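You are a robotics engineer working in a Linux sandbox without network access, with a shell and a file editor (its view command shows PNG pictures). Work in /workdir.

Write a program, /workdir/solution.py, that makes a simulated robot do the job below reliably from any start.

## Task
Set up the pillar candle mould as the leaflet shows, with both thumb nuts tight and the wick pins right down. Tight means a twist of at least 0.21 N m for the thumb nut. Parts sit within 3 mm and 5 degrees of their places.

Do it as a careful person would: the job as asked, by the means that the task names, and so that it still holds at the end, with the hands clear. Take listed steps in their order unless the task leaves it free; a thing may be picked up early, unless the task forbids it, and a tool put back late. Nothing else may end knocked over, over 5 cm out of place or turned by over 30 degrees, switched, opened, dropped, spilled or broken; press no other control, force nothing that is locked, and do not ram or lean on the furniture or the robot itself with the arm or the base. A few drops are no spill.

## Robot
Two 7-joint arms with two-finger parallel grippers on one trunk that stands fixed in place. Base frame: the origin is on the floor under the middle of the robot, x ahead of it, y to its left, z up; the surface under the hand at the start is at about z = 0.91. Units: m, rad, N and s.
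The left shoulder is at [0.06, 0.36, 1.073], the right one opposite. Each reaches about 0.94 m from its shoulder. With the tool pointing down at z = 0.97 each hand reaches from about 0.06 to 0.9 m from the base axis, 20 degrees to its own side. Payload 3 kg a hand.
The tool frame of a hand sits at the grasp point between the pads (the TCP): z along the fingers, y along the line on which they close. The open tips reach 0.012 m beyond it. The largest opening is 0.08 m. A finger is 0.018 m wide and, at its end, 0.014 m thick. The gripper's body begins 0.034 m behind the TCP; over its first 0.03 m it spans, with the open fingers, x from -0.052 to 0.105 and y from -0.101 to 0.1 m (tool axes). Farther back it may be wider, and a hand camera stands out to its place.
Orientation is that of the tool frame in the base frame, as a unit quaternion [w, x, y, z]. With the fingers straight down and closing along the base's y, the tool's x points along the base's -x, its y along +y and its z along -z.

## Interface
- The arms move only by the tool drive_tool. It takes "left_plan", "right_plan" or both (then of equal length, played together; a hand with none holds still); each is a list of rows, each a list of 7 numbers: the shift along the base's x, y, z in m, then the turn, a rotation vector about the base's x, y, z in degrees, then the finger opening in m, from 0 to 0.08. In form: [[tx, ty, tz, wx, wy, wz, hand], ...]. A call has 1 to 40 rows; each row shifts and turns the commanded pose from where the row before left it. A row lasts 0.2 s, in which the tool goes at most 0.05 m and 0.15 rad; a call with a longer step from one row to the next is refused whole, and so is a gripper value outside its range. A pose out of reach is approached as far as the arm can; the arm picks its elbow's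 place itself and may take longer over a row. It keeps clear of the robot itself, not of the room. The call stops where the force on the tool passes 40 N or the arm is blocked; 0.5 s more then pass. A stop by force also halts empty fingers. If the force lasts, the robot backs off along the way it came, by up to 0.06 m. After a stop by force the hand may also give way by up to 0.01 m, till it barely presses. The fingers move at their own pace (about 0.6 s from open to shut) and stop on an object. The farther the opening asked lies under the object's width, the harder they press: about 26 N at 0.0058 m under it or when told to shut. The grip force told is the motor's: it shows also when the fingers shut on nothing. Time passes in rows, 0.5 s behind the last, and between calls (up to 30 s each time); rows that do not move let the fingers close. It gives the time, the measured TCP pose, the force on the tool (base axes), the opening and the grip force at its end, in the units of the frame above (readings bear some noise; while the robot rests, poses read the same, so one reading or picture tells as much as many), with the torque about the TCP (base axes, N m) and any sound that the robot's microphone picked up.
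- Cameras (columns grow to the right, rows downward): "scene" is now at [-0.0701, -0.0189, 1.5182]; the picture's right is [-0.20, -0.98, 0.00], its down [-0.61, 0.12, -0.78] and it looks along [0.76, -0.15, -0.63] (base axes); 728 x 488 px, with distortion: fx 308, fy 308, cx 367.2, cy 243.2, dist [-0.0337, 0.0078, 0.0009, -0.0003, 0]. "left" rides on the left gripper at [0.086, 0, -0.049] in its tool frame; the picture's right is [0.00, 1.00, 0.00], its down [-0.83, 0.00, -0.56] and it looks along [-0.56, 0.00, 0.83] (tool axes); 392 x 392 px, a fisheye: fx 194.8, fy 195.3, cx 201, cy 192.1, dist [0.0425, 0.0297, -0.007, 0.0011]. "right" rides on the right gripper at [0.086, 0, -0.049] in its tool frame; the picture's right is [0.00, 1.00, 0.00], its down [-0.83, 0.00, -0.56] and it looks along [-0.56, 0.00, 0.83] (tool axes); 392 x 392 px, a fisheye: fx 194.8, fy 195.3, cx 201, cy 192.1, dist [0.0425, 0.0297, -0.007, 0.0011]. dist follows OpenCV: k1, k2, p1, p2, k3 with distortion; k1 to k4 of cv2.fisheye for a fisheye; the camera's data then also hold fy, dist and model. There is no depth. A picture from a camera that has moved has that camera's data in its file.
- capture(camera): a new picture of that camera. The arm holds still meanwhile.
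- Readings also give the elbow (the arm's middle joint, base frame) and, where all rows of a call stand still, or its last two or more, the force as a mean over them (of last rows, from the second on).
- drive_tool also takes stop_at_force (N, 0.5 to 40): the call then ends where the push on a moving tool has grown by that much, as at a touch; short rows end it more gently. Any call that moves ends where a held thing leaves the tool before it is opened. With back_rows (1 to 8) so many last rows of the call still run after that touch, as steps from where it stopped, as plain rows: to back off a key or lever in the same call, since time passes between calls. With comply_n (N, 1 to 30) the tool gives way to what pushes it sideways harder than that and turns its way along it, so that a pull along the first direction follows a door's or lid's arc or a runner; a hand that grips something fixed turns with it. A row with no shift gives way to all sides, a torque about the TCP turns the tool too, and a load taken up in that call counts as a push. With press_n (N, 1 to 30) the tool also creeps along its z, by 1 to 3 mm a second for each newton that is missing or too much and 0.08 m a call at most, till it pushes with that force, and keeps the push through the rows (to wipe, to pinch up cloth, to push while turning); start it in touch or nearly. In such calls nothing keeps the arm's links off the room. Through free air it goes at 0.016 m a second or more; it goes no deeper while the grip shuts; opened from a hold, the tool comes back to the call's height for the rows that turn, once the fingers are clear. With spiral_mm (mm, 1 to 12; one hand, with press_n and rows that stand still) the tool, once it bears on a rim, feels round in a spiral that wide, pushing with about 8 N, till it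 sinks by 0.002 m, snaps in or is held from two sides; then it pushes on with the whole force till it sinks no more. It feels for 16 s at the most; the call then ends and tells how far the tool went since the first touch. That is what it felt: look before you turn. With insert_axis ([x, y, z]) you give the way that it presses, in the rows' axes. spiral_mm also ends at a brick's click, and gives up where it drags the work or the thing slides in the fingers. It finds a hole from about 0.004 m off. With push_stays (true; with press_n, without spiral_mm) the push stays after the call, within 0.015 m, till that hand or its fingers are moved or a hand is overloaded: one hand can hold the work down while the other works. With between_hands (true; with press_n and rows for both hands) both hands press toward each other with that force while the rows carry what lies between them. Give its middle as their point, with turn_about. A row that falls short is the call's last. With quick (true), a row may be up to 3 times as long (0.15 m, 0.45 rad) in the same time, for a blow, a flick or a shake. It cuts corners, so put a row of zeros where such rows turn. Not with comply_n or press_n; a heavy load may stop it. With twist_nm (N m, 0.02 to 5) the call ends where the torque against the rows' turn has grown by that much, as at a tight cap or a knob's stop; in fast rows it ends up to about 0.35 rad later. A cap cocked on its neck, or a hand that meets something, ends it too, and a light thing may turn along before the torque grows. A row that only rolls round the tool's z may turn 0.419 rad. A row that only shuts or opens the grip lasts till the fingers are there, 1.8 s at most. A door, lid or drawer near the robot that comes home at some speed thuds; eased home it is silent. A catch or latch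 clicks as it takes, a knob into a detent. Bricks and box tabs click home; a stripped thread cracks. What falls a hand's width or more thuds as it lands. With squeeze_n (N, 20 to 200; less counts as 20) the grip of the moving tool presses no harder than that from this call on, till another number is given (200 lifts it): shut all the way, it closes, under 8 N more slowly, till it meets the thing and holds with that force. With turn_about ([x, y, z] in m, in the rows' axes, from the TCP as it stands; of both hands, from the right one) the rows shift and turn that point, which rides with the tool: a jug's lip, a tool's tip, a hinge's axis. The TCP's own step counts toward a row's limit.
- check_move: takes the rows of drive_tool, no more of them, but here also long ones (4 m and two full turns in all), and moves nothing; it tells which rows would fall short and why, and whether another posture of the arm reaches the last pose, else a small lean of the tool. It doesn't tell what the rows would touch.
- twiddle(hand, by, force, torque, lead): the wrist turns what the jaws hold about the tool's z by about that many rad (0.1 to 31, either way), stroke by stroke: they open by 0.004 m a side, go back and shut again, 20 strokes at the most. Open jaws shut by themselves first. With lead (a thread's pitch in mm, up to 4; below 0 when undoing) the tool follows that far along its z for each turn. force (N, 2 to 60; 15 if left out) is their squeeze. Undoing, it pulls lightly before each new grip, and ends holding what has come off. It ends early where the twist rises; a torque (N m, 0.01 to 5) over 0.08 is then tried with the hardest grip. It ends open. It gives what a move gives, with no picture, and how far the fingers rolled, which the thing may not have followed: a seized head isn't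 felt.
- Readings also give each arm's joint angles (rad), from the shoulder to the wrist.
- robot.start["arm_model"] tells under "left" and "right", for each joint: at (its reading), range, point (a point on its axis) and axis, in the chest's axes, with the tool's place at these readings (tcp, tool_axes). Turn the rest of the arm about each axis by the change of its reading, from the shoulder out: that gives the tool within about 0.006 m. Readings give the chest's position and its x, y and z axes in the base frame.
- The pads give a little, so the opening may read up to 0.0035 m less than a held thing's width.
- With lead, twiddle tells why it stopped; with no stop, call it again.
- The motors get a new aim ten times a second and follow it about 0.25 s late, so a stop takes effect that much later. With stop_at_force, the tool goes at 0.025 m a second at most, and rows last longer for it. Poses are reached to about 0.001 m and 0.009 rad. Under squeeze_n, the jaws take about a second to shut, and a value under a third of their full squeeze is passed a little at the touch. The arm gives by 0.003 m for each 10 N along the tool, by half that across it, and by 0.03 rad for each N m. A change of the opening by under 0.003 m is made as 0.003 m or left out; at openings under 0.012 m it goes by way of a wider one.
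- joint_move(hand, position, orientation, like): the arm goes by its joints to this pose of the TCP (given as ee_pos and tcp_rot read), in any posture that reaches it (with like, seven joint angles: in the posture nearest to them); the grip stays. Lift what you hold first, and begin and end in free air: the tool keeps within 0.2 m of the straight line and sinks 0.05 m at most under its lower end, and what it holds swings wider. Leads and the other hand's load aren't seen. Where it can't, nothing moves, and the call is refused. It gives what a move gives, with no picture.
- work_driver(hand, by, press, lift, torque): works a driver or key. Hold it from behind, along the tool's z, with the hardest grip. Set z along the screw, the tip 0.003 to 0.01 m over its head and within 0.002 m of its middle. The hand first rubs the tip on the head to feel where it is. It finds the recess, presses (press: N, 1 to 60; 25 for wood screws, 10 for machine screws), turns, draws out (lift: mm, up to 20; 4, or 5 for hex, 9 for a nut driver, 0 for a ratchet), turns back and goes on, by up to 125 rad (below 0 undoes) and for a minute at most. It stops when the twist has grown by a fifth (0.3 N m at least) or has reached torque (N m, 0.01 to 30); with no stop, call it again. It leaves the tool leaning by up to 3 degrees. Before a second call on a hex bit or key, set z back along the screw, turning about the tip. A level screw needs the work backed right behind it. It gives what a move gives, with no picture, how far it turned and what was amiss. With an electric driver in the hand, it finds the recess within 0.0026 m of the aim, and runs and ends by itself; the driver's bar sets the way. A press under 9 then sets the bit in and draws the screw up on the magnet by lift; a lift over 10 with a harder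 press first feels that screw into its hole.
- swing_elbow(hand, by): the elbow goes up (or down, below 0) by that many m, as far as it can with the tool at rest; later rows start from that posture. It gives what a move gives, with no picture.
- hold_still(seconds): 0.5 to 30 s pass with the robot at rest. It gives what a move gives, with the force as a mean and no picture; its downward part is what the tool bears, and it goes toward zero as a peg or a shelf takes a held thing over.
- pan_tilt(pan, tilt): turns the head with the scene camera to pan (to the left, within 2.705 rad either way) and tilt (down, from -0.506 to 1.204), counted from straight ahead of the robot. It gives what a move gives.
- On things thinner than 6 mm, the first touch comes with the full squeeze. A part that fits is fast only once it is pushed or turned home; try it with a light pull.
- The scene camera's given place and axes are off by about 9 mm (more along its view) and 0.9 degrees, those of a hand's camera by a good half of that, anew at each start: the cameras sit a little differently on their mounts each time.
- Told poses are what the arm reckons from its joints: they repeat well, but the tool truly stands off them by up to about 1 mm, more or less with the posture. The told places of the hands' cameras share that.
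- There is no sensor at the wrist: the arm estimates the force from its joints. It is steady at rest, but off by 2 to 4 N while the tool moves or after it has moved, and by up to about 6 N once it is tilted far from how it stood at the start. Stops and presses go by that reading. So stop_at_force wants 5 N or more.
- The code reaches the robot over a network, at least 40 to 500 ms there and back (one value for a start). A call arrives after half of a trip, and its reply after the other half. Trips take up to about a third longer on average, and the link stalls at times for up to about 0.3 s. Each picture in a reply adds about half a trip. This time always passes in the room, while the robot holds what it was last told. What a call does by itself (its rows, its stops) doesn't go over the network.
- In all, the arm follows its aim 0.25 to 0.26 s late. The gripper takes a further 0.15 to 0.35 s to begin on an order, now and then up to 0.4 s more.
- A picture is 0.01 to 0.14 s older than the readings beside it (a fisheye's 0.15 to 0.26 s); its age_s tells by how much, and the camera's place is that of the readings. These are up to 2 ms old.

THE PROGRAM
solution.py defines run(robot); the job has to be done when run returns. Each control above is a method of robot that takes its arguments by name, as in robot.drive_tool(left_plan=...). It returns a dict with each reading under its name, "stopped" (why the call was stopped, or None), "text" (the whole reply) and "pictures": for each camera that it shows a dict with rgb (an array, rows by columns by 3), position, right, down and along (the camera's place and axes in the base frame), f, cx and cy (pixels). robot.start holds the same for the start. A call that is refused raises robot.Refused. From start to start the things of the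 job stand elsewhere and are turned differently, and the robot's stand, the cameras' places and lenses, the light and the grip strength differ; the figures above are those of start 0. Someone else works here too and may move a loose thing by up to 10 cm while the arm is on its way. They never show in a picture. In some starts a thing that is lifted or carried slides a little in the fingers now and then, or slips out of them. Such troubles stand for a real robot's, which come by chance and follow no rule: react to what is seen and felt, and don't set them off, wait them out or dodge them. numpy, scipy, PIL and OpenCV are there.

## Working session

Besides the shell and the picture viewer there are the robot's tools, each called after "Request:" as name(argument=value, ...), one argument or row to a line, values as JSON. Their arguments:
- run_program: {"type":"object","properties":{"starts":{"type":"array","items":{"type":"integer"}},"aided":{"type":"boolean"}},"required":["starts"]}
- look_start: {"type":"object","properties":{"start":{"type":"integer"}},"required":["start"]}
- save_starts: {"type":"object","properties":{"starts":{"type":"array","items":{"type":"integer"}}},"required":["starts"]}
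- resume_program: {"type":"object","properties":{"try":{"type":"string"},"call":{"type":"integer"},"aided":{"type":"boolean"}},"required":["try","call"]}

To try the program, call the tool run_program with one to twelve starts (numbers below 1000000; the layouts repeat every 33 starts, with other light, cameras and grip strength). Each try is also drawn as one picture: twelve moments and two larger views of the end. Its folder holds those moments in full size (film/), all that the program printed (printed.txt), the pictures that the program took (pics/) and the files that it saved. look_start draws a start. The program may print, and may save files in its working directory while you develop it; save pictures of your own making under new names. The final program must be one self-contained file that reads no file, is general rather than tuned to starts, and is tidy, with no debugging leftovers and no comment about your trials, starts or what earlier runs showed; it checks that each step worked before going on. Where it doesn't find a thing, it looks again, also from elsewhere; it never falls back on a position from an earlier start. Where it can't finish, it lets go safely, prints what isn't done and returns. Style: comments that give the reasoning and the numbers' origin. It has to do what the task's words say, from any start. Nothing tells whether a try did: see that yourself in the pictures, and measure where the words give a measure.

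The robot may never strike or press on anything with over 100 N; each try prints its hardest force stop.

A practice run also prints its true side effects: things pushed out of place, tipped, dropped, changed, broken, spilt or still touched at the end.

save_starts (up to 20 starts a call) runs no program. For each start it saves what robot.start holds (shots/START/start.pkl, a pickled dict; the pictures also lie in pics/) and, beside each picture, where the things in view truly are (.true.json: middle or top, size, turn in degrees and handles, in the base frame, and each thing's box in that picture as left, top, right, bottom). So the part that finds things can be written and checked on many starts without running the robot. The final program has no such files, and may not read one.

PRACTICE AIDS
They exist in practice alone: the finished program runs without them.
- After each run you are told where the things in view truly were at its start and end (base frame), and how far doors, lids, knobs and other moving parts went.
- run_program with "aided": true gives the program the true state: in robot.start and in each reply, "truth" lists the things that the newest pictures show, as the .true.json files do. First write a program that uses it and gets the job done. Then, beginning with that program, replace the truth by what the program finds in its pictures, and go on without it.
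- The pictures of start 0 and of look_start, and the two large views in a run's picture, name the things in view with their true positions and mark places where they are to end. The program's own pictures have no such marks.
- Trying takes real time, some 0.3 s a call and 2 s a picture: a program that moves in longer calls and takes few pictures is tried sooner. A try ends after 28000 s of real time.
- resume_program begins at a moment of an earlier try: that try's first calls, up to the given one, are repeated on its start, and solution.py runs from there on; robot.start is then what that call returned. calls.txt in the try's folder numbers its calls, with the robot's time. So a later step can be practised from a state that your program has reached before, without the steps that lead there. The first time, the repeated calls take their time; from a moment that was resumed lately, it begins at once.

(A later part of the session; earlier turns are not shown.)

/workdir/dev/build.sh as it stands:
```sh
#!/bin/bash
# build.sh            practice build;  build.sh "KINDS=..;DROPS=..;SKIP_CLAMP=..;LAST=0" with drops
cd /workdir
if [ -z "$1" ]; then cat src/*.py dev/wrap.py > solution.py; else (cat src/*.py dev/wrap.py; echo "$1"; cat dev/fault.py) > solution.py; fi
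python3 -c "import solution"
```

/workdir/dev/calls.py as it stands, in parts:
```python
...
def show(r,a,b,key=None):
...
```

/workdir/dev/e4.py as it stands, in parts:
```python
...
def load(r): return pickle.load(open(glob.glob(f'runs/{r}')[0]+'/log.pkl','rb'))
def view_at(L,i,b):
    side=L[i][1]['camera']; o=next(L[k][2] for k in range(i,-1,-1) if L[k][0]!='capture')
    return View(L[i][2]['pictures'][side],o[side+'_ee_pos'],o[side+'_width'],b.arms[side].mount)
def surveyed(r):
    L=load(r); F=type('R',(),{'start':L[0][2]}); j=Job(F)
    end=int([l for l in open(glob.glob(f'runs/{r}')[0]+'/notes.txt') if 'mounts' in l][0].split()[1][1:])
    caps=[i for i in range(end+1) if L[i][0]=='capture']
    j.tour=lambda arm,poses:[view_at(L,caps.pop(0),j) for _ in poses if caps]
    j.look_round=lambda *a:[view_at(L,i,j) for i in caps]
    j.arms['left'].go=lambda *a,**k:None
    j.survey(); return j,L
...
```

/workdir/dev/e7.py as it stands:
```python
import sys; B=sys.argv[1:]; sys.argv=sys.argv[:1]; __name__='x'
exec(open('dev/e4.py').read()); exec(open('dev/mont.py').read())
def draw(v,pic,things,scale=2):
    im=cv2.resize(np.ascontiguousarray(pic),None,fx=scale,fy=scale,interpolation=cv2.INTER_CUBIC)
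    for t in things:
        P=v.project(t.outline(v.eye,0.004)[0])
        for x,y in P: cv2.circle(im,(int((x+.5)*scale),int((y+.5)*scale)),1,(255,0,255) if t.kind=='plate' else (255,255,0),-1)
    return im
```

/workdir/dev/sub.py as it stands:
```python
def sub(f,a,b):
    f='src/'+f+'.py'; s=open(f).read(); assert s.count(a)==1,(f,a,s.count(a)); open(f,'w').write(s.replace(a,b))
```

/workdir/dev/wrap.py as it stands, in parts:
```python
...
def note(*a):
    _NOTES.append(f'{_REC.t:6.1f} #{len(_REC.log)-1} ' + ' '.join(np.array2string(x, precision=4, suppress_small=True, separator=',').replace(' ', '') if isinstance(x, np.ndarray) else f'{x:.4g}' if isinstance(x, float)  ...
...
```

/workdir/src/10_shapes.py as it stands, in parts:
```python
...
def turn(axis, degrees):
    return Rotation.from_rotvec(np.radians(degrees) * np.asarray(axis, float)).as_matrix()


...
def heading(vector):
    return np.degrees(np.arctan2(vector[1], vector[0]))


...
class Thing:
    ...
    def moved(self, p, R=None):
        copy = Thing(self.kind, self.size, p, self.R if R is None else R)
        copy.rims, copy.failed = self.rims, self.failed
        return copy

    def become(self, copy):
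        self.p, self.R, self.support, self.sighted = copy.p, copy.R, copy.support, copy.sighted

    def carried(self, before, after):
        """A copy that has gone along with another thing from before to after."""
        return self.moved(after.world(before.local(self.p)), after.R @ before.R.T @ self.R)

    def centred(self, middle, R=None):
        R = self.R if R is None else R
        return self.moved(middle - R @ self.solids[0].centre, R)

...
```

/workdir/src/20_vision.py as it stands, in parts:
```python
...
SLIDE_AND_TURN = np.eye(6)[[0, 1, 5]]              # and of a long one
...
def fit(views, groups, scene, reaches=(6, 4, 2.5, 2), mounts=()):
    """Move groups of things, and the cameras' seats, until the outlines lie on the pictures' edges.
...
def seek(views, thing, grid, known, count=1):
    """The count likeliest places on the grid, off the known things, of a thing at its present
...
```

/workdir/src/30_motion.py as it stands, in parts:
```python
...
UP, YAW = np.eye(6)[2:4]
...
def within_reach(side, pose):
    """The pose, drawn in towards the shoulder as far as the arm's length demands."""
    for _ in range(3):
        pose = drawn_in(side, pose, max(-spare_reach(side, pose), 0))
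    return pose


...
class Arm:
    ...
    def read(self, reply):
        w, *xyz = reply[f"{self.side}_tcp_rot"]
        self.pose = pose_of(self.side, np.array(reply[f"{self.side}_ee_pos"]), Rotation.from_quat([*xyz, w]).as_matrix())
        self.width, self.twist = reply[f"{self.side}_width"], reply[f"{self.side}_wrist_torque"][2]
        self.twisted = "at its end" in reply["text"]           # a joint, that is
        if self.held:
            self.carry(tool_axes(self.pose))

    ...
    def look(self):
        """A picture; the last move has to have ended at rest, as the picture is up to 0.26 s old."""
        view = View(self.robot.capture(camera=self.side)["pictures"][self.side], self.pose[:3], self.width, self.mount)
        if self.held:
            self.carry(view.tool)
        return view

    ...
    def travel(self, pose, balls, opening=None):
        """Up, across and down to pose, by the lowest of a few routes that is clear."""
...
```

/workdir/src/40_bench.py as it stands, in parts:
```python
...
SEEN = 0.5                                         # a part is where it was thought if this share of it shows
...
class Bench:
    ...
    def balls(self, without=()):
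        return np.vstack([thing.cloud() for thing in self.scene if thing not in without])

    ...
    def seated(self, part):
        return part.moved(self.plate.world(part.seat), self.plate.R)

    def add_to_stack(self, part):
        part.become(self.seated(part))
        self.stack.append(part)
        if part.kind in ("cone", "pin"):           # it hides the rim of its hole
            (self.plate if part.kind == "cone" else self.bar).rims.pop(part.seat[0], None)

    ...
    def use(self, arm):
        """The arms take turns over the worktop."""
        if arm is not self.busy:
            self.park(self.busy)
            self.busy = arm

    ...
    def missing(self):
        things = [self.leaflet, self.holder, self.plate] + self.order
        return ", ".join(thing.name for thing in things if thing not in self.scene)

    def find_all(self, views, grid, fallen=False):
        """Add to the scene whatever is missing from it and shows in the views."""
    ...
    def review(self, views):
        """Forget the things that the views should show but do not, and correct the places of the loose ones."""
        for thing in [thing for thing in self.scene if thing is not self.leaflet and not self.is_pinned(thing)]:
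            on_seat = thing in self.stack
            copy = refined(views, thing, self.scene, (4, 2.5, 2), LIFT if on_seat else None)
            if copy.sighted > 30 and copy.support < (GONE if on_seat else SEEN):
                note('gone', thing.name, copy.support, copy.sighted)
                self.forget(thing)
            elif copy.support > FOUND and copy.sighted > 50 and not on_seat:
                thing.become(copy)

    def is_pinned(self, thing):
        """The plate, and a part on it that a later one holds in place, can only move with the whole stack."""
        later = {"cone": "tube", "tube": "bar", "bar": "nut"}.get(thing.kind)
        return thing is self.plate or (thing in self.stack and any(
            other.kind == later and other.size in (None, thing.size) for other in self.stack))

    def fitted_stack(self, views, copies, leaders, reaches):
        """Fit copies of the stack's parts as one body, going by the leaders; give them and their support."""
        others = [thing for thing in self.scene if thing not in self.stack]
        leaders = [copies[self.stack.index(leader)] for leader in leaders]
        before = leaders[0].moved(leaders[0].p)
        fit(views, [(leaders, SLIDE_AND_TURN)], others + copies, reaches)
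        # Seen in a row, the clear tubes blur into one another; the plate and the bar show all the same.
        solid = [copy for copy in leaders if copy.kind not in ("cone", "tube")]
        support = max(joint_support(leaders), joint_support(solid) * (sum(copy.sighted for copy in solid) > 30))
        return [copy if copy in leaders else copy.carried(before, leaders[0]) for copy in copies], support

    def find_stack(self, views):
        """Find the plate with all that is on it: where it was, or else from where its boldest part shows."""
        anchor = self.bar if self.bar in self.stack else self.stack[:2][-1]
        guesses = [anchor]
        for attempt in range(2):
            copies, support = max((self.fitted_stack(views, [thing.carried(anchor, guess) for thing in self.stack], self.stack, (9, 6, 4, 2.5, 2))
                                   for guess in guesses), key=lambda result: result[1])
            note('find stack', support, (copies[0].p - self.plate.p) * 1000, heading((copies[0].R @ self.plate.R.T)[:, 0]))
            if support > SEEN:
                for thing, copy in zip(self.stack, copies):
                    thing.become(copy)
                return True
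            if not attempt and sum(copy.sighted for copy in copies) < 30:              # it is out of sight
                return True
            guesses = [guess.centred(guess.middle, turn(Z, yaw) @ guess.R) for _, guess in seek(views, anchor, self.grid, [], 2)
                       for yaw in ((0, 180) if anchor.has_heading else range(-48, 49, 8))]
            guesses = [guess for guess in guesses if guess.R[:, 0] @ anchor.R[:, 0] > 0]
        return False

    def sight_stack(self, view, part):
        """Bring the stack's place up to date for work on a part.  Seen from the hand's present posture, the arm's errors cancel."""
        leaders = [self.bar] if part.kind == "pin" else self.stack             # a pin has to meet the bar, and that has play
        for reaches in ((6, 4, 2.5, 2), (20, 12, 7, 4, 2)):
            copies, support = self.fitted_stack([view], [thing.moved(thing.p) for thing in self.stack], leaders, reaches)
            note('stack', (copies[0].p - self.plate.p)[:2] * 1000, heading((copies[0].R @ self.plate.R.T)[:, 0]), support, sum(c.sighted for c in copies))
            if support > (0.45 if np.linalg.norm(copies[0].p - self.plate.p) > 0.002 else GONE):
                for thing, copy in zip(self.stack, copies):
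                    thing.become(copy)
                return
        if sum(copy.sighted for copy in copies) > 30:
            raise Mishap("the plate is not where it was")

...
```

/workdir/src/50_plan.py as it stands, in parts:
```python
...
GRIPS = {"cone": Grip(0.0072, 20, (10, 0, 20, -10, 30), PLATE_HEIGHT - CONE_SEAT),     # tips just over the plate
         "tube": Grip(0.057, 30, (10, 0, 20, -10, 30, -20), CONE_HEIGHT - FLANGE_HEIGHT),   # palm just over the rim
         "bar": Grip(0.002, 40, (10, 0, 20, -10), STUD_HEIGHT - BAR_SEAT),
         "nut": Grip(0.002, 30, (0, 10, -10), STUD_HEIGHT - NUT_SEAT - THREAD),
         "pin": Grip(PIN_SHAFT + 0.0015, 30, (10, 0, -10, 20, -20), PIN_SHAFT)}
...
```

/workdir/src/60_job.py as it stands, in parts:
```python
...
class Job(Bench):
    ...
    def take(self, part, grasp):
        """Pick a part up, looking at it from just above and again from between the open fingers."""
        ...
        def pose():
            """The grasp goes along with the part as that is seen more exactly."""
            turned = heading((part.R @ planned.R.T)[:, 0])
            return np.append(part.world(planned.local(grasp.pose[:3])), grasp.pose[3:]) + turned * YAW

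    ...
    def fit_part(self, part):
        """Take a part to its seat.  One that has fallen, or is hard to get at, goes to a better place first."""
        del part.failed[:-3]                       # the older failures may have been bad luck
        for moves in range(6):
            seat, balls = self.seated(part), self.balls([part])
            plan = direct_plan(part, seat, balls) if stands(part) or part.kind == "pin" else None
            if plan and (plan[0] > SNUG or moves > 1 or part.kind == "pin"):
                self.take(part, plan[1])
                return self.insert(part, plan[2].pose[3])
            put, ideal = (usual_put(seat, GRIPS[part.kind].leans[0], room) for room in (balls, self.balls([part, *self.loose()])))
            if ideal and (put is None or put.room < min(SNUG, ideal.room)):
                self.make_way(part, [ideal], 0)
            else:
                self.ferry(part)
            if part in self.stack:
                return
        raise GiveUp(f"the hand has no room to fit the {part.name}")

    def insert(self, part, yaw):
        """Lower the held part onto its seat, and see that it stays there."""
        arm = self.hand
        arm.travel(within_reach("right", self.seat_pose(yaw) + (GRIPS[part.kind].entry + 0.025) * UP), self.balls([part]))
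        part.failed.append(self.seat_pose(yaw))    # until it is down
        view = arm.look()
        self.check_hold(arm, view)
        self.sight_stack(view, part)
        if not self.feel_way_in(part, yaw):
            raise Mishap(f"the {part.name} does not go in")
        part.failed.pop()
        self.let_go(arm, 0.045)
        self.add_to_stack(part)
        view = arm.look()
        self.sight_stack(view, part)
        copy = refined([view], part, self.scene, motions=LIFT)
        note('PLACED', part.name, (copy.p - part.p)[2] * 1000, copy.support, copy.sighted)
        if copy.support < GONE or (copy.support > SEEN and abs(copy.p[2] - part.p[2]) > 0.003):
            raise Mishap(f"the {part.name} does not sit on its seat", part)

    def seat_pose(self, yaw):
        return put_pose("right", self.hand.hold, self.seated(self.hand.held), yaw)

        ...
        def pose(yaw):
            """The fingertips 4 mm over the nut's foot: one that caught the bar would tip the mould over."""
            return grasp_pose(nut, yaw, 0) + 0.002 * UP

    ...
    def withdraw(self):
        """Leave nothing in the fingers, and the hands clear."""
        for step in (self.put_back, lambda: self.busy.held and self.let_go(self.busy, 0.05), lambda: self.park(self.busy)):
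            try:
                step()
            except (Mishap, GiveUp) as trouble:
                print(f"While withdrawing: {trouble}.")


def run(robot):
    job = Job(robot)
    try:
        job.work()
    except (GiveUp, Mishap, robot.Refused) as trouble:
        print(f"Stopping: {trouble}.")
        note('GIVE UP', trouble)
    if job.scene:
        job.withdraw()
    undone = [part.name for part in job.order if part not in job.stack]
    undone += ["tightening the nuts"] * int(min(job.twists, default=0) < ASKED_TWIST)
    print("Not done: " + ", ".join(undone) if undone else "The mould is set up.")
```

```bash
cd /workdir && export OMP_NUM_THREADS=1 && python3 - <<'E'
exec(open('dev/sub.py').read())
sub('40_bench','''        for thing in [thing for thing in self.scene if thing is not self.leaflet and not self.is_pinned(thing)]:
            on_seat = thing in self.stack
            copy =''','''        for thing in self.order[::-1] + [self.holder]:         # from the top of the stack down
            if thing not in self.scene or self.is_pinned(thing):
                continue
            on_seat = thing in self.stack
            copy =''')
sub('40_bench','''        """The plate, and a part on it that a later one holds in place, can only move with the whole stack."""
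        later = {"cone": "tube", "tube": "bar", "bar": "nut"}.get(thing.kind)
        return thing is self.plate or (thing in self.stack and any(
            other.kind == later and other.size in (None, thing.size) for other in self.stack))
''','''        """A part that a later one holds in place can only move with the whole stack."""
        later = {"cone": "tube", "tube": "bar", "bar": "nut"}.get(thing.kind)
        return thing in self.stack and any(other.kind == later and other.size in (None, thing.size) for other in self.stack)
''')
sub('40_bench','''    def fitted_stack(self, views, copies, leaders, reaches):''','''    def fitted_stack(self, views, copies, leaders, reaches, motions=SLIDE_AND_TURN):''')
sub('40_bench','''fit(views, [(leaders, SLIDE_AND_TURN)], others + copies, reaches)''','''fit(views, [(leaders, motions)], others + copies, reaches)''')
s=open('src/40_bench.py').read()
a=s.index('    def find_stack('); b=s.index('    def sight_stack(')
s=s[:a]+'''    def stack_guesses(self, views):
        """Lists of (part, a guess at it) to go by: the plate where it was, then the bold parts where they show."""
        yield [(self.plate, self.plate)]
        for anchor in [thing for thing in (self.bar, self.cones[0], self.plate) if thing in self.stack]:
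            guesses = [guess.centred(guess.middle, turn(Z, yaw) @ guess.R) for _, guess in seek(views, anchor, self.grid, [], 2)
                       for yaw in ((0, 180) if anchor.has_heading else range(-48, 49, 8))]
            yield [(anchor, guess) for guess in guesses if guess.R[:, 0] @ anchor.R[:, 0] >= 0]

    def find_stack(self, views):
        """Find the plate with all that is on it.  False if it should show and does not."""
        for attempt, guesses in enumerate(self.stack_guesses(views)):
            fits = [self.fitted_stack(views, [thing.carried(*guess) for thing in self.stack], self.stack, (9, 6, 4, 2.5, 2))
                    for guess in guesses]
            copies, support = max(fits, key=lambda result: result[1])
            note('find stack', support, (copies[0].p - self.plate.p) * 1000, heading((copies[0].R @ self.plate.R.T)[:, 0]))
            if support > SEEN:
                for thing, copy in zip(self.stack, copies):
                    thing.become(copy)
                return True
            if not attempt and sum(copy.sighted for copy in copies) < 30:              # it is out of sight
                return True
        return False

'''+s[b:]
open('src/40_bench.py','w').write(s)
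sub('40_bench','''        for reaches in ((6, 4, 2.5, 2), (20, 12, 7, 4, 2)):
            copies, support = self.fitted_stack([view], [thing.moved(thing.p) for thing in self.stack], leaders, reaches)
''','''        # The bar in the hand hides all but the plate's long sides, which say nothing of a shift along them.
        motions = np.array([[*self.plate.R[:, 1], 0, 0, 0], [0, 0, 0, *Z]]) if self.hand.held is self.bar else SLIDE_AND_TURN
        for reaches in ((6, 4, 2.5, 2), (20, 12, 7, 4, 2)):
            copies, support = self.fitted_stack([view], [thing.moved(thing.p) for thing in self.stack], leaders, reaches, motions)
''')
sub('60_job','''                self.take(part, plan[1])
                return self.insert(part, plan[2].pose[3])
''','''                if part is self.bar:               # once in the hand, it hides the stack
                    self.sight_stack(self.look_over(part, plan[2].pose), part)
                self.take(part, plan[1])
                return self.insert(part, plan[2].pose[3])
''')
sub('60_job','''    def insert(self, part, yaw):
        """Lower the held part onto its seat, and see that it stays there."""
        arm = self.hand
        arm.travel(within_reach("right", self.seat_pose(yaw) + (GRIPS[part.kind].entry + 0.025) * UP), self.balls([part]))
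        part.failed.append(self.seat_pose(yaw))    # until it is down
        view = arm.look()
''','''    def look_over(self, part, pose):
        """A picture from well above the pose in which a part is seated."""
        self.use(self.hand)
        self.hand.travel(within_reach("right", pose + (GRIPS[part.kind].entry + 0.025) * UP), self.balls([self.hand.held]))
        return self.hand.look()

    def insert(self, part, yaw):
        """Lower the held part onto its seat, and see that it stays there."""
        arm, view = self.hand, self.look_over(part, self.seat_pose(yaw))
        part.failed.append(self.seat_pose(yaw))    # until it is down
''')
E
cat > /tmp/t.py <<'E'
exec(open('dev/e7.py').read())
j,L=surveyed('034_start232')
for p in j.cones+j.tubes: j.add_to_stack(p)
true=j.plate.p.copy()
# held-bar looks
notes=open('runs/034_start232/notes.txt').read()
j.hand.held=j.bar
for i in (229,231,246,261):
    v=view_at(L,i,j); hold=np.array([-2.8,0.2,14.5])/1000
    lean=turn(Y,0)
    j.bar.R=j.plate.R; j.bar.p=v.tcp+v.tool@hold
    NOTES.clear(); j.sight_stack(v,j.bar); print(NOTES,(j.plate.p-true)*1000)
j.hand.held=None
# the wrong belief at the end
before=j.plate.moved(j.plate.p); after=before.moved(true+np.array([0.02,-0.07,0]),turn(Z,14)@before.R)
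for t in j.stack[::-1]: t.become(t.carried(before,after))
j.add_to_stack(j.bar); j.add_to_stack(j.nuts[0])
caps=[i for i in range(358,392) if L[i][0]=='capture']
for n in (4,11,len(caps)):
    views=[view_at(L,i,j) for i in caps[:n]]; NOTES.clear(); t0=time.time()
    ok=j.find_stack(views); print(ok,NOTES,(j.plate.p-true)*1000,time.time()-t0)
    if ok:
        NOTES.clear(); j.review(views); j.find_all(views,j.grid,fallen=True); print(NOTES,j.missing(),[t.name for t in j.stack],j.bar.middle,j.bar.tilt,[n.middle for n in j.nuts]); 
E
python3 /tmp/t.py
```

```text
['stack [0.3365,0.0574] 0.01 0.94 149.00'] [0.3365 0.0574 0.    ]
['stack [-0.3467,-0.0592] 0.01 0.90 149.00'] [-0.0102 -0.0018  0.    ]
['stack [0.1865,0.0319] 0.11 0.66 145.00'] [0.1763 0.0301 0.    ]
['stack [0.0664,0.0115] 0.31 0.62 141.00'] [0.2427 0.0415 0.    ]
False ['find stack 0.09 [1.7215,-1.391,0.] 0.98', 'find stack 0.09 [20.8924,-8.9995,0.] -35.77', 'find stack 0.37 [-20.1188,70.5645,0.] -14.36', 'find stack 0.37 [-20.1183,70.5643,0.] -14.35'] [ 20. -70.   0.] 6.99658465385437
False ['find stack 0.13 [-2.3376,8.6734,0.] -4.37', 'find stack 0.10 [27.7728,-0.734,0.] -33.12', 'find stack 0.43 [-19.9526,70.187,0.] -14.45', 'find stack 0.43 [-19.955,70.1926,0.] -14.45'] [ 20. -70.   0.] 14.136760950088501
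False ['find stack 0.15 [-3.5707,8.42,0.] -5.64', 'find stack 0.12 [23.8646,-24.9206,0.] -35.02', 'find stack 0.43 [-19.9666,70.1088,0.] -14.43', 'find stack 0.43 [-19.9592,70.1018,0.] -14.41'] [ 20. -70.   0.] 19.287808656692505
```

```bash
cd /workdir && export OMP_NUM_THREADS=1 && python3 - <<'E'
exec(open('dev/sub.py').read())
sub('40_bench','''        for attempt, guesses in enumerate(self.stack_guesses(views)):
            fits = [self.fitted_stack(views, [thing.carried(*guess) for thing in self.stack], self.stack, (9, 6, 4, 2.5, 2))
                    for guess in guesses]
''','''        for attempt, guesses in enumerate(self.stack_guesses(views)):
            # If the bar has not led to it, the bar may have come off, and with it all that came later.
            leaders = [thing for thing in self.stack if attempt < 2 or thing.kind in ("plate", "cone", "tube")]
            fits = [self.fitted_stack(views, [thing.carried(*guess) for thing in self.stack], leaders, (9, 6, 4, 2.5, 2))
                    for guess in guesses]
''')
E
python3 /tmp/t.py | tail -n +5 | cut -c1-900
```

```text
True ['find stack 0.09 [1.7215,-1.391,0.] 0.98', 'find stack 0.09 [20.8924,-8.9995,0.] -35.77', 'find stack 0.85 [-20.08,70.513,0.] -14.37'] [-0.08   0.513  0.   ] 4.235067129135132
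['gone nut 0.00 153.00', 'gone bar 0.00 339.00', 'identify bar 0.45/376t0 0.34/323t0 0.11/368t0 0.00/175t0', 'identify bar 0.90/428t23* 0.90/425t22 0.90/425t22 0.90/425t22', 'seat? bar 0.00 339.00 [0.,0.,0.] 0.75', 'identify nut 0.90/73t180* 0.84/69t0 0.47/106t90 0.45/98t90']  ['plate', 'narrow cone', 'medium cone', 'wide cone', 'narrow tube', 'medium tube', 'wide tube'] [ 0.8197 -0.2124  0.9291] 22.70422162325265 [array([ 0.8335, -0.27  ,  0.9155]), array([ 0.6931, -0.3811,  0.9195])]
True ['find stack 0.86 [0.0867,-0.2736,0.] -0.06'] [0.0066 0.2393 0.    ] 0.5132343769073486
[]  ['plate', 'narrow cone', 'medium cone', 'wide cone', 'narrow tube', 'medium tube', 'wide tube'] [ 0.8198 -0.2123  0.9291] 22.704221623252646 [array([ 0.8336, -0.27  ,  0.9155]), array([ 0.693 , -0.3809,  0.9195])]
True ['find stack 0.83 [-0.0197,-0.0659,0.] 0.03'] [-0.013   0.1734  0.    ] 0.8218123912811279
[]  ['plate', 'narrow cone', 'medium cone', 'wide cone', 'narrow tube', 'medium tube', 'wide tube'] [ 0.8199 -0.2123  0.9291] 22.704221623252653 [array([ 0.8336, -0.27  ,  0.9155]), array([ 0.693 , -0.3809,  0.9195])]
```

```bash
cd /workdir && export OMP_NUM_THREADS=1 && python3 - <<'E'
exec(open('dev/sub.py').read())
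sub('60_job','''            except (Mishap, GiveUp) as trouble:
                print(f"While withdrawing: {trouble}.")''','''            except Exception as trouble:           # the later steps are due all the same
                print(f"While withdrawing: {trouble}.")''')
sub('60_job','''    except (GiveUp, Mishap, robot.Refused) as trouble:
        print(f"Stopping: {trouble}.")
        note('GIVE UP', trouble)''','''    except Exception as trouble:                   # whatever it is, the hands have to let go and get clear
        print(f"Stopping: {trouble}.")
        note('GIVE UP', traceback.format_exc())''')
E
dev/build.sh; python3 - <<'E'
import pickle,glob,collections,re
C=collections.Counter()
for r in sorted(glob.glob('runs/03[34]_start*')):
    L=pickle.load(open(r+'/log.pkl','rb'))
    for n,k,o in L:
        for l in o.get('text','').split('\n'):
            if re.search('sound|heard|thud|crack|click|micro',l): C[(r[-3:],re.sub(r'[\d.]+','#',l)[:90])]+=1
    del L
print(C)
E
du -sh runs; df -h . | tail -1
```

```text
Counter({('217', 'heard: thud'): 1})
7.4G	runs
/dev/vda        252G  8.9G   73G  11% /
```

Request:
run_program(
  starts=[232,240,241,242,243,244,245,246,247,248,249,250],
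)

```text
start 232: the program ran to its end; ended at 946 s after 611 calls; force stops 0; side effects: none; picture: runs/035_start232/film.png
truly, at the start (base frame, m): mould plate middle [0.754, -0.173, 0.978], turned 100.0 degrees; red silicone cone middle [0.638, -0.242, 0.922], turned -32.0 degrees; narrow mould tube middle [0.594, -0.034, 0.95], turned 119.0 degrees; yellow silicone cone middle [0.801, 0.036, 0.922], turned 37.0 degrees; medium mould tube middle [0.812, 0.119, 0.95], turned -114.0 degrees; blue silicone cone middle [0.688, 0.069, 0.922], turned 96.0 degrees; wide mould tube middle [0.633, -0.144, 0.95], turned 161.0 degrees; clamp bar middle [0.525, -0.21, 0.916], turned -98.0 degrees; wick pin middle [0.763, -0.364, 0.977], turned 2.0 degrees; wick pin middle [0.765, -0.413, 0.977], turned 2.0 degrees; wick pin middle [0.766, -0.456, 0.977], turned 2.0 degrees; thumb nut middle [0.693, -0.38, 0.917], turned -26.0 degrees; thumb nut middle [0.543, -0.4, 0.917], turned -101.0 degrees; pin holder middle [0.765, -0.412, 0.932], turned -88.0 degrees
truly, at the end (base frame, m): mould plate middle [0.753, -0.174, 0.978], turned 100.0 degrees; red silicone cone middle [0.763, -0.237, 0.934], turned -26.0 degrees; narrow mould tube middle [0.763, -0.237, 0.976], turned 101.0 degrees; yellow silicone cone middle [0.753, -0.174, 0.934], turned 133.0 degrees; medium mould tube middle [0.752, -0.174, 0.976], turned -37.0 degrees; blue silicone cone middle [0.742, -0.111, 0.934], turned -79.0 degrees; wide mould tube middle [0.742, -0.111, 0.976], turned 72.0 degrees; clamp bar middle [0.752, -0.174, 1.022], turned -80.0 degrees; wick pin middle [0.742, -0.11, 0.987], turned -81.0 degrees; wick pin middle [0.763, -0.238, 0.987], turned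 -81.0 degrees; wick pin middle [0.753, -0.174, 0.987], turned -80.0 degrees; thumb nut middle [0.735, -0.07, 1.035], turned 19.0 degrees; thumb nut middle [0.77, -0.279, 1.035], turned -120.0 degrees
truly, parts that move: sink unit cupboard door turns from 0 (shut) to 94 (open) degrees: 0 at the start, 0 to 0 on the way, 0 at the end
The nuts hold 0.49 and 0.38 N m.
The mould is set up.

start 240: the program ran to its end; ended at 1062 s after 602 calls; force stops 0; side effects: none; picture: runs/035_start240/film.png
truly, at the start (base frame, m): mould plate middle [0.695, -0.197, 0.978], turned -87.0 degrees; red silicone cone middle [0.679, 0.021, 0.922], turned -116.0 degrees; narrow mould tube middle [0.503, -0.041, 0.95], turned 16.0 degrees; yellow silicone cone middle [0.779, -0.007, 0.922], turned -159.0 degrees; medium mould tube middle [0.532, 0.144, 0.95], turned -10.0 degrees; blue silicone cone middle [0.583, 0.017, 0.922], turned -162.0 degrees; wide mould tube middle [0.652, 0.17, 0.95], turned 108.0 degrees; clamp bar middle [0.537, -0.238, 0.916], turned -103.0 degrees; wick pin middle [0.767, -0.381, 0.977], turned -34.0 degrees; wick pin middle [0.739, -0.422, 0.977], turned -34.0 degrees; wick pin middle [0.716, -0.458, 0.977], turned -34.0 degrees; thumb nut middle [0.618, -0.413, 0.917], turned -159.0 degrees; thumb nut middle [0.628, -0.521, 0.917], turned 129.0 degrees; pin holder middle [0.74, -0.421, 0.932], turned -124.0 degrees
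truly, at the end (base frame, m): mould plate middle [0.693, -0.197, 0.978], turned -86.0 degrees; red silicone cone middle [0.689, -0.133, 0.934], turned 113.0 degrees; narrow mould tube middle [0.689, -0.133, 0.976], turned -112.0 degrees; yellow silicone cone middle [0.694, -0.198, 0.934], turned 42.0 degrees; medium mould tube middle [0.694, -0.197, 0.976], turned -42.0 degrees; blue silicone cone middle [0.697, -0.261, 0.934], turned 180.0 degrees; wide mould tube middle [0.698, -0.262, 0.976], turned -52.0 degrees; clamp bar middle [0.694, -0.198, 1.022], turned -86.0 degrees; wick pin middle [0.698, -0.261, 0.987], turned -87.0 degrees; wick pin middle [0.69, -0.134, 0.987], turned 93.0 degrees; wick pin middle [0.694, -0.198, 0.987], turned 94.0 degrees; thumb nut middle [0.686, -0.091, 1.035], turned -115.0 degrees; thumb nut middle [0.7, -0.303, 1.035], turned 122.0 degrees
truly, parts that move: sink unit cupboard door turns from 0 (shut) to 94 (open) degrees: 0 at the start, 0 to 0 on the way, 0 at the end
The nuts hold 0.49 and 0.44 N m.
The mould is set up.

start 241: the program ran to its end; ended at 1016 s after 645 calls; force stops 0; side effects: none; picture: runs/035_start241/film.png
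truly, at the start (base frame, m): mould plate middle [0.678, -0.175, 0.978], turned -90.0 degrees; red silicone cone middle [0.655, 0.013, 0.922], turned -30.0 degrees; narrow mould tube middle [0.587, 0.109, 0.95], turned 39.0 degrees; yellow silicone cone middle [0.797, -0.203, 0.922], turned 62.0 degrees; medium mould tube middle [0.704, 0.148, 0.95], turned -163.0 degrees; blue silicone cone middle [0.572, 0.026, 0.922], turned 108.0 degrees; wide mould tube middle [0.749, 0.06, 0.95], turned -51.0 degrees; clamp bar middle [0.525, -0.197, 0.916], turned -81.0 degrees; wick pin middle [0.763, -0.386, 0.977], turned 11.0 degrees; wick pin middle [0.772, -0.435, 0.977], turned 11.0 degrees; wick pin middle [0.78, -0.477, 0.977], turned 11.0 degrees; thumb nut middle [0.635, -0.36, 0.917], turned -159.0 degrees; thumb nut middle [0.563, -0.493, 0.917], turned 153.0 degrees
truly, at the end (base frame, m): mould plate middle [0.675, -0.175, 0.978], turned -88.0 degrees; red silicone cone middle [0.673, -0.111, 0.934], turned 121.0 degrees; narrow mould tube middle [0.673, -0.111, 0.976], turned -100.0 degrees; yellow silicone cone middle [0.676, -0.176, 0.934], turned -25.0 degrees; medium mould tube middle [0.675, -0.176, 0.976], turned 29.0 degrees; blue silicone cone middle [0.678, -0.239, 0.934], turned -44.0 degrees; wide mould tube middle [0.678, -0.239, 0.976], turned 162.0 degrees; clamp bar middle [0.676, -0.176, 1.022], turned -88.0 degrees; wick pin middle [0.675, -0.176, 0.987], turned 105.0 degrees; wick pin middle [0.678, -0.24, 0.987], turned -88.0 degrees; wick pin middle [0.673, -0.112, 0.987], turned -88.0 degrees; thumb nut middle [0.672, -0.069, 1.035], turned -131.0 degrees; thumb nut middle [0.679, -0.281, 1.035], turned 160.0 degrees
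truly, parts that move: sink unit cupboard door turns from 0 (shut) to 94 (open) degrees: 0 at the start, 0 to 0 on the way, 0 at the end
Trying again: the medium cone is not where it was.
The nuts hold 0.38 and 0.35 N m.
The mould is set up.

start 242: the program ran to its end; ended at 923 s after 614 calls; force stops 0; side effects: none; picture: runs/035_start242/film.png
truly, at the start (base frame, m): mould plate middle [0.685, -0.192, 0.978], turned -90.0 degrees; red silicone cone middle [0.762, -0.017, 0.922], turned -120.0 degrees; narrow mould tube middle [0.781, -0.097, 0.95], turned 97.0 degrees; yellow silicone cone middle [0.576, -0.117, 0.922], turned -168.0 degrees; medium mould tube middle [0.579, 0.14, 0.95], turned 66.0 degrees; blue silicone cone middle [0.595, 0.03, 0.922], turned -62.0 degrees; wide mould tube middle [0.692, 0.064, 0.95], turned -168.0 degrees; clamp bar middle [0.521, -0.436, 0.916], turned 89.0 degrees; wick pin middle [0.747, -0.377, 0.977], turned -14.0 degrees; wick pin middle [0.735, -0.426, 0.977], turned -14.0 degrees; wick pin middle [0.725, -0.467, 0.977], turned -14.0 degrees; thumb nut middle [0.595, -0.225, 0.917], turned 98.0 degrees; thumb nut middle [0.636, -0.471, 0.917], turned -1.0 degrees; pin holder middle [0.735, -0.424, 0.932], turned -104.0 degrees
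truly, at the end (base frame, m): mould plate middle [0.685, -0.193, 0.978], turned -90.0 degrees; red silicone cone middle [0.685, -0.13, 0.934], turned -142.0 degrees; narrow mould tube middle [0.685, -0.129, 0.976], turned -82.0 degrees; yellow silicone cone middle [0.685, -0.193, 0.934], turned -170.0 degrees; medium mould tube middle [0.686, -0.193, 0.976], turned 38.0 degrees; blue silicone cone middle [0.686, -0.257, 0.934], turned -58.0 degrees; wide mould tube middle [0.686, -0.258, 0.976], turned 117.0 degrees; clamp bar middle [0.686, -0.194, 1.022], turned 90.0 degrees; wick pin middle [0.685, -0.13, 0.987], turned 100.0 degrees; wick pin middle [0.686, -0.194, 0.987], turned 91.0 degrees; wick pin middle [0.685, -0.258, 0.987], turned 108.0 degrees; thumb nut middle [0.684, -0.087, 1.035], turned 122.0 degrees; thumb nut middle [0.685, -0.299, 1.035], turned 5.0 degrees
truly, parts that move: sink unit cupboard door turns from 0 (shut) to 94 (open) degrees: 0 at the start, 0 to 0 on the way, 0 at the end
The nuts hold 0.55 and 0.45 N m.
The mould is set up.

start 243: the program ran to its end; ended at 1048 s after 618 calls; force stops 1, the hardest at 40 N; side effects: none; picture: runs/035_start243/film.png
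truly, at the start (base frame, m): mould plate middle [0.749, -0.144, 0.978], turned 90.0 degrees; red silicone cone middle [0.646, -0.075, 0.922], turned 172.0 degrees; narrow mould tube middle [0.774, 0.032, 0.95], turned 76.0 degrees; yellow silicone cone middle [0.642, -0.164, 0.922], turned -48.0 degrees; medium mould tube middle [0.498, 0.027, 0.95], turned 28.0 degrees; blue silicone cone middle [0.601, 0.038, 0.922], turned -115.0 degrees; wide mould tube middle [0.669, 0.138, 0.95], turned 31.0 degrees; clamp bar middle [0.556, -0.182, 0.916], turned -86.0 degrees; wick pin middle [0.69, -0.383, 0.977], turned 20.0 degrees; wick pin middle [0.707, -0.429, 0.977], turned 20.0 degrees; wick pin middle [0.721, -0.469, 0.977], turned 20.0 degrees; thumb nut middle [0.627, -0.244, 0.917], turned -21.0 degrees; thumb nut middle [0.658, -0.54, 0.917], turned 157.0 degrees; pin holder middle [0.706, -0.428, 0.932], turned -70.0 degrees
truly, at the end (base frame, m): mould plate middle [0.748, -0.144, 0.978], turned 90.0 degrees; red silicone cone middle [0.748, -0.207, 0.934], turned 77.0 degrees; narrow mould tube middle [0.748, -0.207, 0.976], turned -80.0 degrees; yellow silicone cone middle [0.748, -0.144, 0.934], turned -41.0 degrees; medium mould tube middle [0.748, -0.144, 0.976], turned 4.0 degrees; blue silicone cone middle [0.747, -0.079, 0.934], turned 127.0 degrees; wide mould tube middle [0.747, -0.08, 0.976], turned 155.0 degrees; clamp bar middle [0.747, -0.144, 1.022], turned -90.0 degrees; wick pin middle [0.748, -0.208, 0.987], turned 91.0 degrees; wick pin middle [0.747, -0.144, 0.987], turned -89.0 degrees; wick pin middle [0.747, -0.079, 0.987], turned -90.0 degrees; thumb nut middle [0.749, -0.25, 1.035], turned -23.0 degrees; thumb nut middle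 [0.747, -0.038, 1.035], turned -156.0 degrees
truly, parts that move: sink unit cupboard door turns from 0 (shut) to 94 (open) degrees: 0 at the start, 0 to 0 on the way, 0 at the end
Trying again: the narrow cone is not where it was.
The nuts hold 0.63 and 0.52 N m.
The mould is set up.

start 244: the program ran to its end; ended at 1082 s after 695 calls; force stops 0; side effects: none; picture: runs/035_start244/film.png
truly, at the start (base frame, m): mould plate middle [0.649, -0.147, 0.978], turned -92.0 degrees; red silicone cone middle [0.763, -0.065, 0.922], turned 171.0 degrees; narrow mould tube middle [0.746, -0.227, 0.95], turned -138.0 degrees; yellow silicone cone middle [0.742, 0.135, 0.922], turned -57.0 degrees; medium mould tube middle [0.513, 0.101, 0.95], turned -140.0 degrees; blue silicone cone middle [0.545, 0.013, 0.922], turned -1.0 degrees; wide mould tube middle [0.655, 0.133, 0.95], turned 95.0 degrees; clamp bar middle [0.536, -0.154, 0.916], turned -80.0 degrees; wick pin middle [0.736, -0.352, 0.977], turned 7.0 degrees; wick pin middle [0.742, -0.402, 0.977], turned 7.0 degrees; wick pin middle [0.747, -0.444, 0.977], turned 7.0 degrees; thumb nut middle [0.565, -0.311, 0.917], turned -153.0 degrees; thumb nut middle [0.542, -0.513, 0.917], turned 91.0 degrees; pin holder middle [0.741, -0.4, 0.932], turned -83.0 degrees
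truly, at the end (base frame, m): mould plate middle [0.649, -0.149, 0.978], turned -94.0 degrees; red silicone cone middle [0.654, -0.085, 0.934], turned -6.0 degrees; narrow mould tube middle [0.654, -0.085, 0.976], turned 111.0 degrees; yellow silicone cone middle [0.649, -0.149, 0.934], turned 150.0 degrees; medium mould tube middle [0.649, -0.149, 0.976], turned -167.0 degrees; blue silicone cone middle [0.643, -0.213, 0.934], turned 39.0 degrees; wide mould tube middle [0.643, -0.213, 0.976], turned 0.0 degrees; clamp bar middle [0.649, -0.149, 1.022], turned -95.0 degrees; wick pin middle [0.654, -0.085, 0.987], turned 85.0 degrees; wick pin middle [0.649, -0.149, 0.987], turned 114.0 degrees; wick pin middle [0.643, -0.213, 0.987], turned 58.0 degrees; thumb nut middle [0.657, -0.043, 1.035], turned -131.0 degrees; thumb nut middle [0.64, -0.254, 1.035], turned 106.0 degrees
truly, parts that move: sink unit cupboard door turns from 0 (shut) to 94 (open) degrees: 0 at the start, 0 to 0 on the way, 0 at the end
The nuts hold 0.28 and 0.30 N m.
The mould is set up.

start 245: the program ran to its end; ended at 859 s after 584 calls; force stops 0; side effects: none; picture: runs/035_start245/film.png
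truly, at the start (base frame, m): mould plate middle [0.663, -0.217, 0.978], turned -86.0 degrees; red silicone cone middle [0.792, -0.117, 0.922], turned -2.0 degrees; narrow mould tube middle [0.792, -0.289, 0.95], turned -110.0 degrees; yellow silicone cone middle [0.733, -0.005, 0.922], turned 160.0 degrees; medium mould tube middle [0.519, -0.015, 0.95], turned 95.0 degrees; blue silicone cone middle [0.616, 0.024, 0.922], turned 16.0 degrees; wide mould tube middle [0.895, 0.103, 0.95], turned -84.0 degrees; clamp bar middle [0.509, -0.261, 0.916], turned -88.0 degrees; wick pin middle [0.685, -0.418, 0.977], turned 30.0 degrees; wick pin middle [0.71, -0.461, 0.977], turned 30.0 degrees; wick pin middle [0.731, -0.498, 0.977], turned 30.0 degrees; thumb nut middle [0.601, -0.386, 0.917], turned -119.0 degrees; thumb nut middle [0.574, -0.51, 0.917], turned -8.0 degrees; pin holder middle [0.709, -0.459, 0.932], turned -60.0 degrees
truly, at the end (base frame, m): mould plate middle [0.663, -0.215, 0.978], turned -88.0 degrees; red silicone cone middle [0.66, -0.151, 0.934], turned -175.0 degrees; narrow mould tube middle [0.66, -0.151, 0.976], turned 86.0 degrees; yellow silicone cone middle [0.663, -0.215, 0.934], turned 104.0 degrees; medium mould tube middle [0.663, -0.215, 0.976], turned 69.0 degrees; blue silicone cone middle [0.666, -0.279, 0.934], turned 63.0 degrees; wide mould tube middle [0.666, -0.278, 0.976], turned 4.0 degrees; clamp bar middle [0.664, -0.215, 1.022], turned -88.0 degrees; wick pin middle [0.685, -0.418, 0.977], turned 30.0 degrees; wick pin middle [0.71, -0.461, 0.977], turned 30.0 degrees; wick pin middle [0.731, -0.498, 0.977], turned 30.0 degrees; thumb nut middle [0.659, -0.109, 1.035], turned -93.0 degrees; thumb nut middle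 [0.667, -0.321, 1.035], turned -1.0 degrees
truly, parts that move: sink unit cupboard door turns from 0 (shut) to 94 (open) degrees: 0 at the start, 0 to 0 on the way, 0 at the end
Stopping: a nut turns on and on.
Not done: pin, pin, pin, tightening the nuts

start 246: the program ran to its end; ended at 1116 s after 649 calls; force stops 0; side effects: none; picture: runs/035_start246/film.png
truly, at the start (base frame, m): mould plate middle [0.682, -0.167, 0.978], turned -90.0 degrees; red silicone cone middle [0.794, -0.215, 0.922], turned -73.0 degrees; narrow mould tube middle [0.726, 0.061, 0.95], turned 49.0 degrees; yellow silicone cone middle [0.817, -0.131, 0.922], turned -25.0 degrees; medium mould tube middle [0.886, 0.125, 0.95], turned -159.0 degrees; blue silicone cone middle [0.55, 0.116, 0.922], turned -113.0 degrees; wide mould tube middle [0.58, 0.005, 0.95], turned 80.0 degrees; clamp bar middle [0.552, -0.198, 0.916], turned -110.0 degrees; wick pin middle [0.691, -0.404, 0.977], turned -25.0 degrees; wick pin middle [0.67, -0.449, 0.977], turned -25.0 degrees; wick pin middle [0.652, -0.487, 0.977], turned -25.0 degrees; thumb nut middle [0.568, -0.377, 0.917], turned 2.0 degrees; thumb nut middle [0.536, -0.475, 0.917], turned 6.0 degrees; pin holder middle [0.671, -0.447, 0.932], turned -115.0 degrees
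truly, at the end (base frame, m): mould plate middle [0.683, -0.167, 0.978], turned -90.0 degrees; red silicone cone middle [0.683, -0.103, 0.934], turned 110.0 degrees; narrow mould tube middle [0.683, -0.103, 0.976], turned 175.0 degrees; yellow silicone cone middle [0.683, -0.167, 0.934], turned 7.0 degrees; medium mould tube middle [0.683, -0.167, 0.976], turned -60.0 degrees; blue silicone cone middle [0.682, -0.231, 0.934], turned -130.0 degrees; wide mould tube middle [0.682, -0.23, 0.976], turned 57.0 degrees; clamp bar middle [0.683, -0.167, 1.022], turned -90.0 degrees; wick pin middle [0.683, -0.103, 0.987], turned 90.0 degrees; wick pin middle [0.683, -0.167, 0.987], turned 89.0 degrees; wick pin middle [0.683, -0.231, 0.987], turned 90.0 degrees; thumb nut middle [0.683, -0.061, 1.035], turned 54.0 degrees; thumb nut middle [0.682, -0.273, 1.035], turned -6.0 degrees; pin holder middle [0.672, -0.445, 0.932], turned -115.0 degrees
truly, parts that move: sink unit cupboard door turns from 0 (shut) to 94 (open) degrees: 0 at the start, 0 to 0 on the way, 0 at the end
The nuts hold 0.48 and 0.54 N m.
The mould is set up.

start 247: the program ran to its end; ended at 1006 s after 637 calls; force stops 0; side effects: none; picture: runs/035_start247/film.png
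truly, at the start (base frame, m): mould plate middle [0.659, -0.161, 0.978], turned -88.0 degrees; red silicone cone middle [0.886, 0.106, 0.922], turned 123.0 degrees; narrow mould tube middle [0.768, 0.039, 0.95], turned -175.0 degrees; yellow silicone cone middle [0.763, -0.156, 0.922], turned 3.0 degrees; medium mould tube middle [0.583, 0.052, 0.95], turned -86.0 degrees; blue silicone cone middle [0.674, 0.043, 0.922], turned 71.0 degrees; wide mould tube middle [0.606, 0.141, 0.95], turned 63.0 degrees; clamp bar middle [0.538, -0.111, 0.916], turned -70.0 degrees; wick pin middle [0.745, -0.36, 0.977], turned 12.0 degrees; wick pin middle [0.755, -0.409, 0.977], turned 12.0 degrees; wick pin middle [0.764, -0.45, 0.977], turned 12.0 degrees; thumb nut middle [0.545, -0.292, 0.917], turned 16.0 degrees; thumb nut middle [0.686, -0.519, 0.917], turned 9.0 degrees
truly, at the end (base frame, m): mould plate middle [0.66, -0.162, 0.978], turned -87.0 degrees; red silicone cone middle [0.657, -0.098, 0.934], turned -2.0 degrees; narrow mould tube middle [0.657, -0.098, 0.976], turned 113.0 degrees; yellow silicone cone middle [0.66, -0.162, 0.934], turned 6.0 degrees; medium mould tube middle [0.66, -0.162, 0.976], turned -106.0 degrees; blue silicone cone middle [0.663, -0.226, 0.934], turned -12.0 degrees; wide mould tube middle [0.663, -0.226, 0.976], turned 9.0 degrees; clamp bar middle [0.661, -0.162, 1.022], turned -87.0 degrees; wick pin middle [0.664, -0.226, 0.987], turned 93.0 degrees; wick pin middle [0.658, -0.099, 0.987], turned 93.0 degrees; wick pin middle [0.661, -0.163, 0.987], turned 92.0 degrees; thumb nut middle [0.655, -0.056, 1.035], turned -14.0 degrees; thumb nut middle [0.665, -0.268, 1.035], turned 32.0 degrees
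truly, parts that move: sink unit cupboard door turns from 0 (shut) to 94 (open) degrees: 0 at the start, 0 to 0 on the way, 0 at the end
The nuts hold 0.51 and 0.50 N m.
The mould is set up.

start 248: the program ran to its end; ended at 378 s after 171 calls; force stops 0; side effects: mould tube narrow on the floor; picture: runs/035_start248/film.png
truly, at the start (base frame, m): mould plate middle [0.665, -0.144, 0.978], turned -77.0 degrees; red silicone cone middle [0.776, 0.04, 0.922], turned 85.0 degrees; narrow mould tube middle [0.56, 0.141, 0.95], turned -29.0 degrees; yellow silicone cone middle [0.812, -0.104, 0.922], turned 87.0 degrees; medium mould tube middle [0.66, 0.14, 0.95], turned -32.0 degrees; blue silicone cone middle [0.578, 0.041, 0.922], turned -88.0 degrees; wide mould tube middle [0.654, 0.04, 0.95], turned 90.0 degrees; clamp bar middle [0.546, -0.139, 0.916], turned -99.0 degrees; wick pin middle [0.725, -0.335, 0.977], turned 23.0 degrees; wick pin middle [0.745, -0.381, 0.977], turned 23.0 degrees; wick pin middle [0.761, -0.42, 0.977], turned 23.0 degrees; thumb nut middle [0.558, -0.312, 0.917], turned -88.0 degrees; thumb nut middle [0.571, -0.521, 0.917], turned -145.0 degrees; pin holder middle [0.744, -0.379, 0.932], turned -67.0 degrees
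truly, at the end (base frame, m): mould plate middle [0.665, -0.144, 0.978], turned -77.0 degrees; red silicone cone middle [0.651, -0.082, 0.934], turned -158.0 degrees; narrow mould tube middle [-2.153, 0.163, 0.021], turned 9.0 degrees; yellow silicone cone middle [0.665, -0.144, 0.934], turned 128.0 degrees; medium mould tube middle [0.663, 0.139, 0.95], turned -34.0 degrees; blue silicone cone middle [0.679, -0.206, 0.934], turned 121.0 degrees; wide mould tube middle [0.654, 0.04, 0.95], turned 90.0 degrees; clamp bar middle [0.512, -0.144, 0.916], turned -90.0 degrees; wick pin middle [0.725, -0.335, 0.977], turned 23.0 degrees; wick pin middle [0.745, -0.381, 0.977], turned 23.0 degrees; wick pin middle [0.761, -0.42, 0.977], turned 23.0 degrees; thumb nut middle [0.558, -0.312, 0.917], turned -88.0 degrees; thumb nut middle [0.571, -0.521, 0.917], turned -145.0 degrees
truly, parts that move: sink unit cupboard door turns from 0 (shut) to 94 (open) degrees: 0 at the start, 0 to 0 on the way, 0 at the end
Trying again: the narrow tube slipped out of the fingers.
Stopping: I cannot find the narrow tube.
Not done: narrow tube, medium tube, wide tube, bar, nut, nut, pin, pin, pin, tightening the nuts

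start 249: the program ran to its end; ended at 1038 s after 644 calls; force stops 0; side effects: none; picture: runs/035_start249/film.png
truly, at the start (base frame, m): mould plate middle [0.728, -0.175, 0.978], turned -90.0 degrees; red silicone cone middle [0.83, -0.085, 0.922], turned 82.0 degrees; narrow mould tube middle [0.853, 0.058, 0.95], turned -13.0 degrees; yellow silicone cone middle [0.819, -0.243, 0.922], turned 105.0 degrees; medium mould tube middle [0.63, 0.142, 0.95], turned 39.0 degrees; blue silicone cone middle [0.66, 0.045, 0.922], turned -34.0 degrees; wide mould tube middle [0.724, 0.139, 0.95], turned -19.0 degrees; clamp bar middle [0.633, -0.144, 0.916], turned 95.0 degrees; wick pin middle [0.818, -0.366, 0.977], turned -32.0 degrees; wick pin middle [0.791, -0.408, 0.977], turned -32.0 degrees; wick pin middle [0.769, -0.444, 0.977], turned -32.0 degrees; thumb nut middle [0.58, -0.233, 0.917], turned -96.0 degrees; thumb nut middle [0.626, -0.4, 0.917], turned 73.0 degrees; pin holder middle [0.792, -0.407, 0.932], turned -122.0 degrees
truly, at the end (base frame, m): mould plate middle [0.726, -0.175, 0.978], turned -89.0 degrees; red silicone cone middle [0.724, -0.111, 0.934], turned -163.0 degrees; narrow mould tube middle [0.724, -0.111, 0.976], turned -31.0 degrees; yellow silicone cone middle [0.725, -0.176, 0.934], turned 9.0 degrees; medium mould tube middle [0.726, -0.176, 0.976], turned -37.0 degrees; blue silicone cone middle [0.728, -0.24, 0.934], turned -55.0 degrees; wide mould tube middle [0.727, -0.24, 0.976], turned 175.0 degrees; clamp bar middle [0.726, -0.176, 1.022], turned 91.0 degrees; wick pin middle [0.726, -0.176, 0.987], turned -89.0 degrees; wick pin middle [0.728, -0.24, 0.987], turned -89.0 degrees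; wick pin middle [0.725, -0.112, 0.987], turned -88.0 degrees; thumb nut middle [0.728, -0.281, 1.035], turned -121.0 degrees; thumb nut middle [0.724, -0.07, 1.035], turned 103.0 degrees
truly, parts that move: sink unit cupboard door turns from 0 (shut) to 94 (open) degrees: 0 at the start, 0 to 0 on the way, 0 at the end
The nuts hold 0.55 and 0.54 N m.
The mould is set up.

start 250: the program ran to its end; ended at 1040 s after 688 calls; force stops 0; side effects: none; picture: runs/035_start250/film.png
truly, at the start (base frame, m): mould plate middle [0.652, -0.177, 0.978], turned -95.0 degrees; red silicone cone middle [0.768, -0.206, 0.922], turned 6.0 degrees; narrow mould tube middle [0.7, 0.103, 0.95], turned 166.0 degrees; yellow silicone cone middle [0.792, 0.048, 0.922], turned -174.0 degrees; medium mould tube middle [0.61, 0.147, 0.95], turned -144.0 degrees; blue silicone cone middle [0.512, 0.037, 0.922], turned -96.0 degrees; wide mould tube middle [0.82, 0.147, 0.95], turned 120.0 degrees; clamp bar middle [0.556, -0.184, 0.916], turned -84.0 degrees; wick pin middle [0.752, -0.365, 0.977], turned -40.0 degrees; wick pin middle [0.72, -0.403, 0.977], turned -40.0 degrees; wick pin middle [0.693, -0.436, 0.977], turned -40.0 degrees; thumb nut middle [0.59, -0.379, 0.917], turned -25.0 degrees; thumb nut middle [0.562, -0.487, 0.917], turned 139.0 degrees; pin holder middle [0.721, -0.402, 0.932], turned -130.0 degrees
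truly, at the end (base frame, m): mould plate middle [0.653, -0.178, 0.978], turned -96.0 degrees; red silicone cone middle [0.659, -0.114, 0.934], turned -80.0 degrees; narrow mould tube middle [0.659, -0.114, 0.976], turned -80.0 degrees; yellow silicone cone middle [0.654, -0.178, 0.934], turned 45.0 degrees; medium mould tube middle [0.654, -0.178, 0.976], turned 155.0 degrees; blue silicone cone middle [0.647, -0.242, 0.934], turned -130.0 degrees; wide mould tube middle [0.647, -0.242, 0.976], turned -173.0 degrees; clamp bar middle [0.654, -0.178, 1.022], turned -96.0 degrees; wick pin middle [0.66, -0.114, 0.987], turned 84.0 degrees; wick pin middle [0.654, -0.178, 0.987], turned 85.0 degrees; wick pin middle [0.648, -0.242, 0.987], turned 97.0 degrees; thumb nut middle [0.663, -0.072, 1.035], turned 24.0 degrees; thumb nut middle [0.643, -0.283, 1.035], turned 147.0 degrees
truly, parts that move: sink unit cupboard door turns from 0 (shut) to 94 (open) degrees: 0 at the start, 0 to 0 on the way, 0 at the end
The nuts hold 0.39 and 0.46 N m.
The mould is set up.
```

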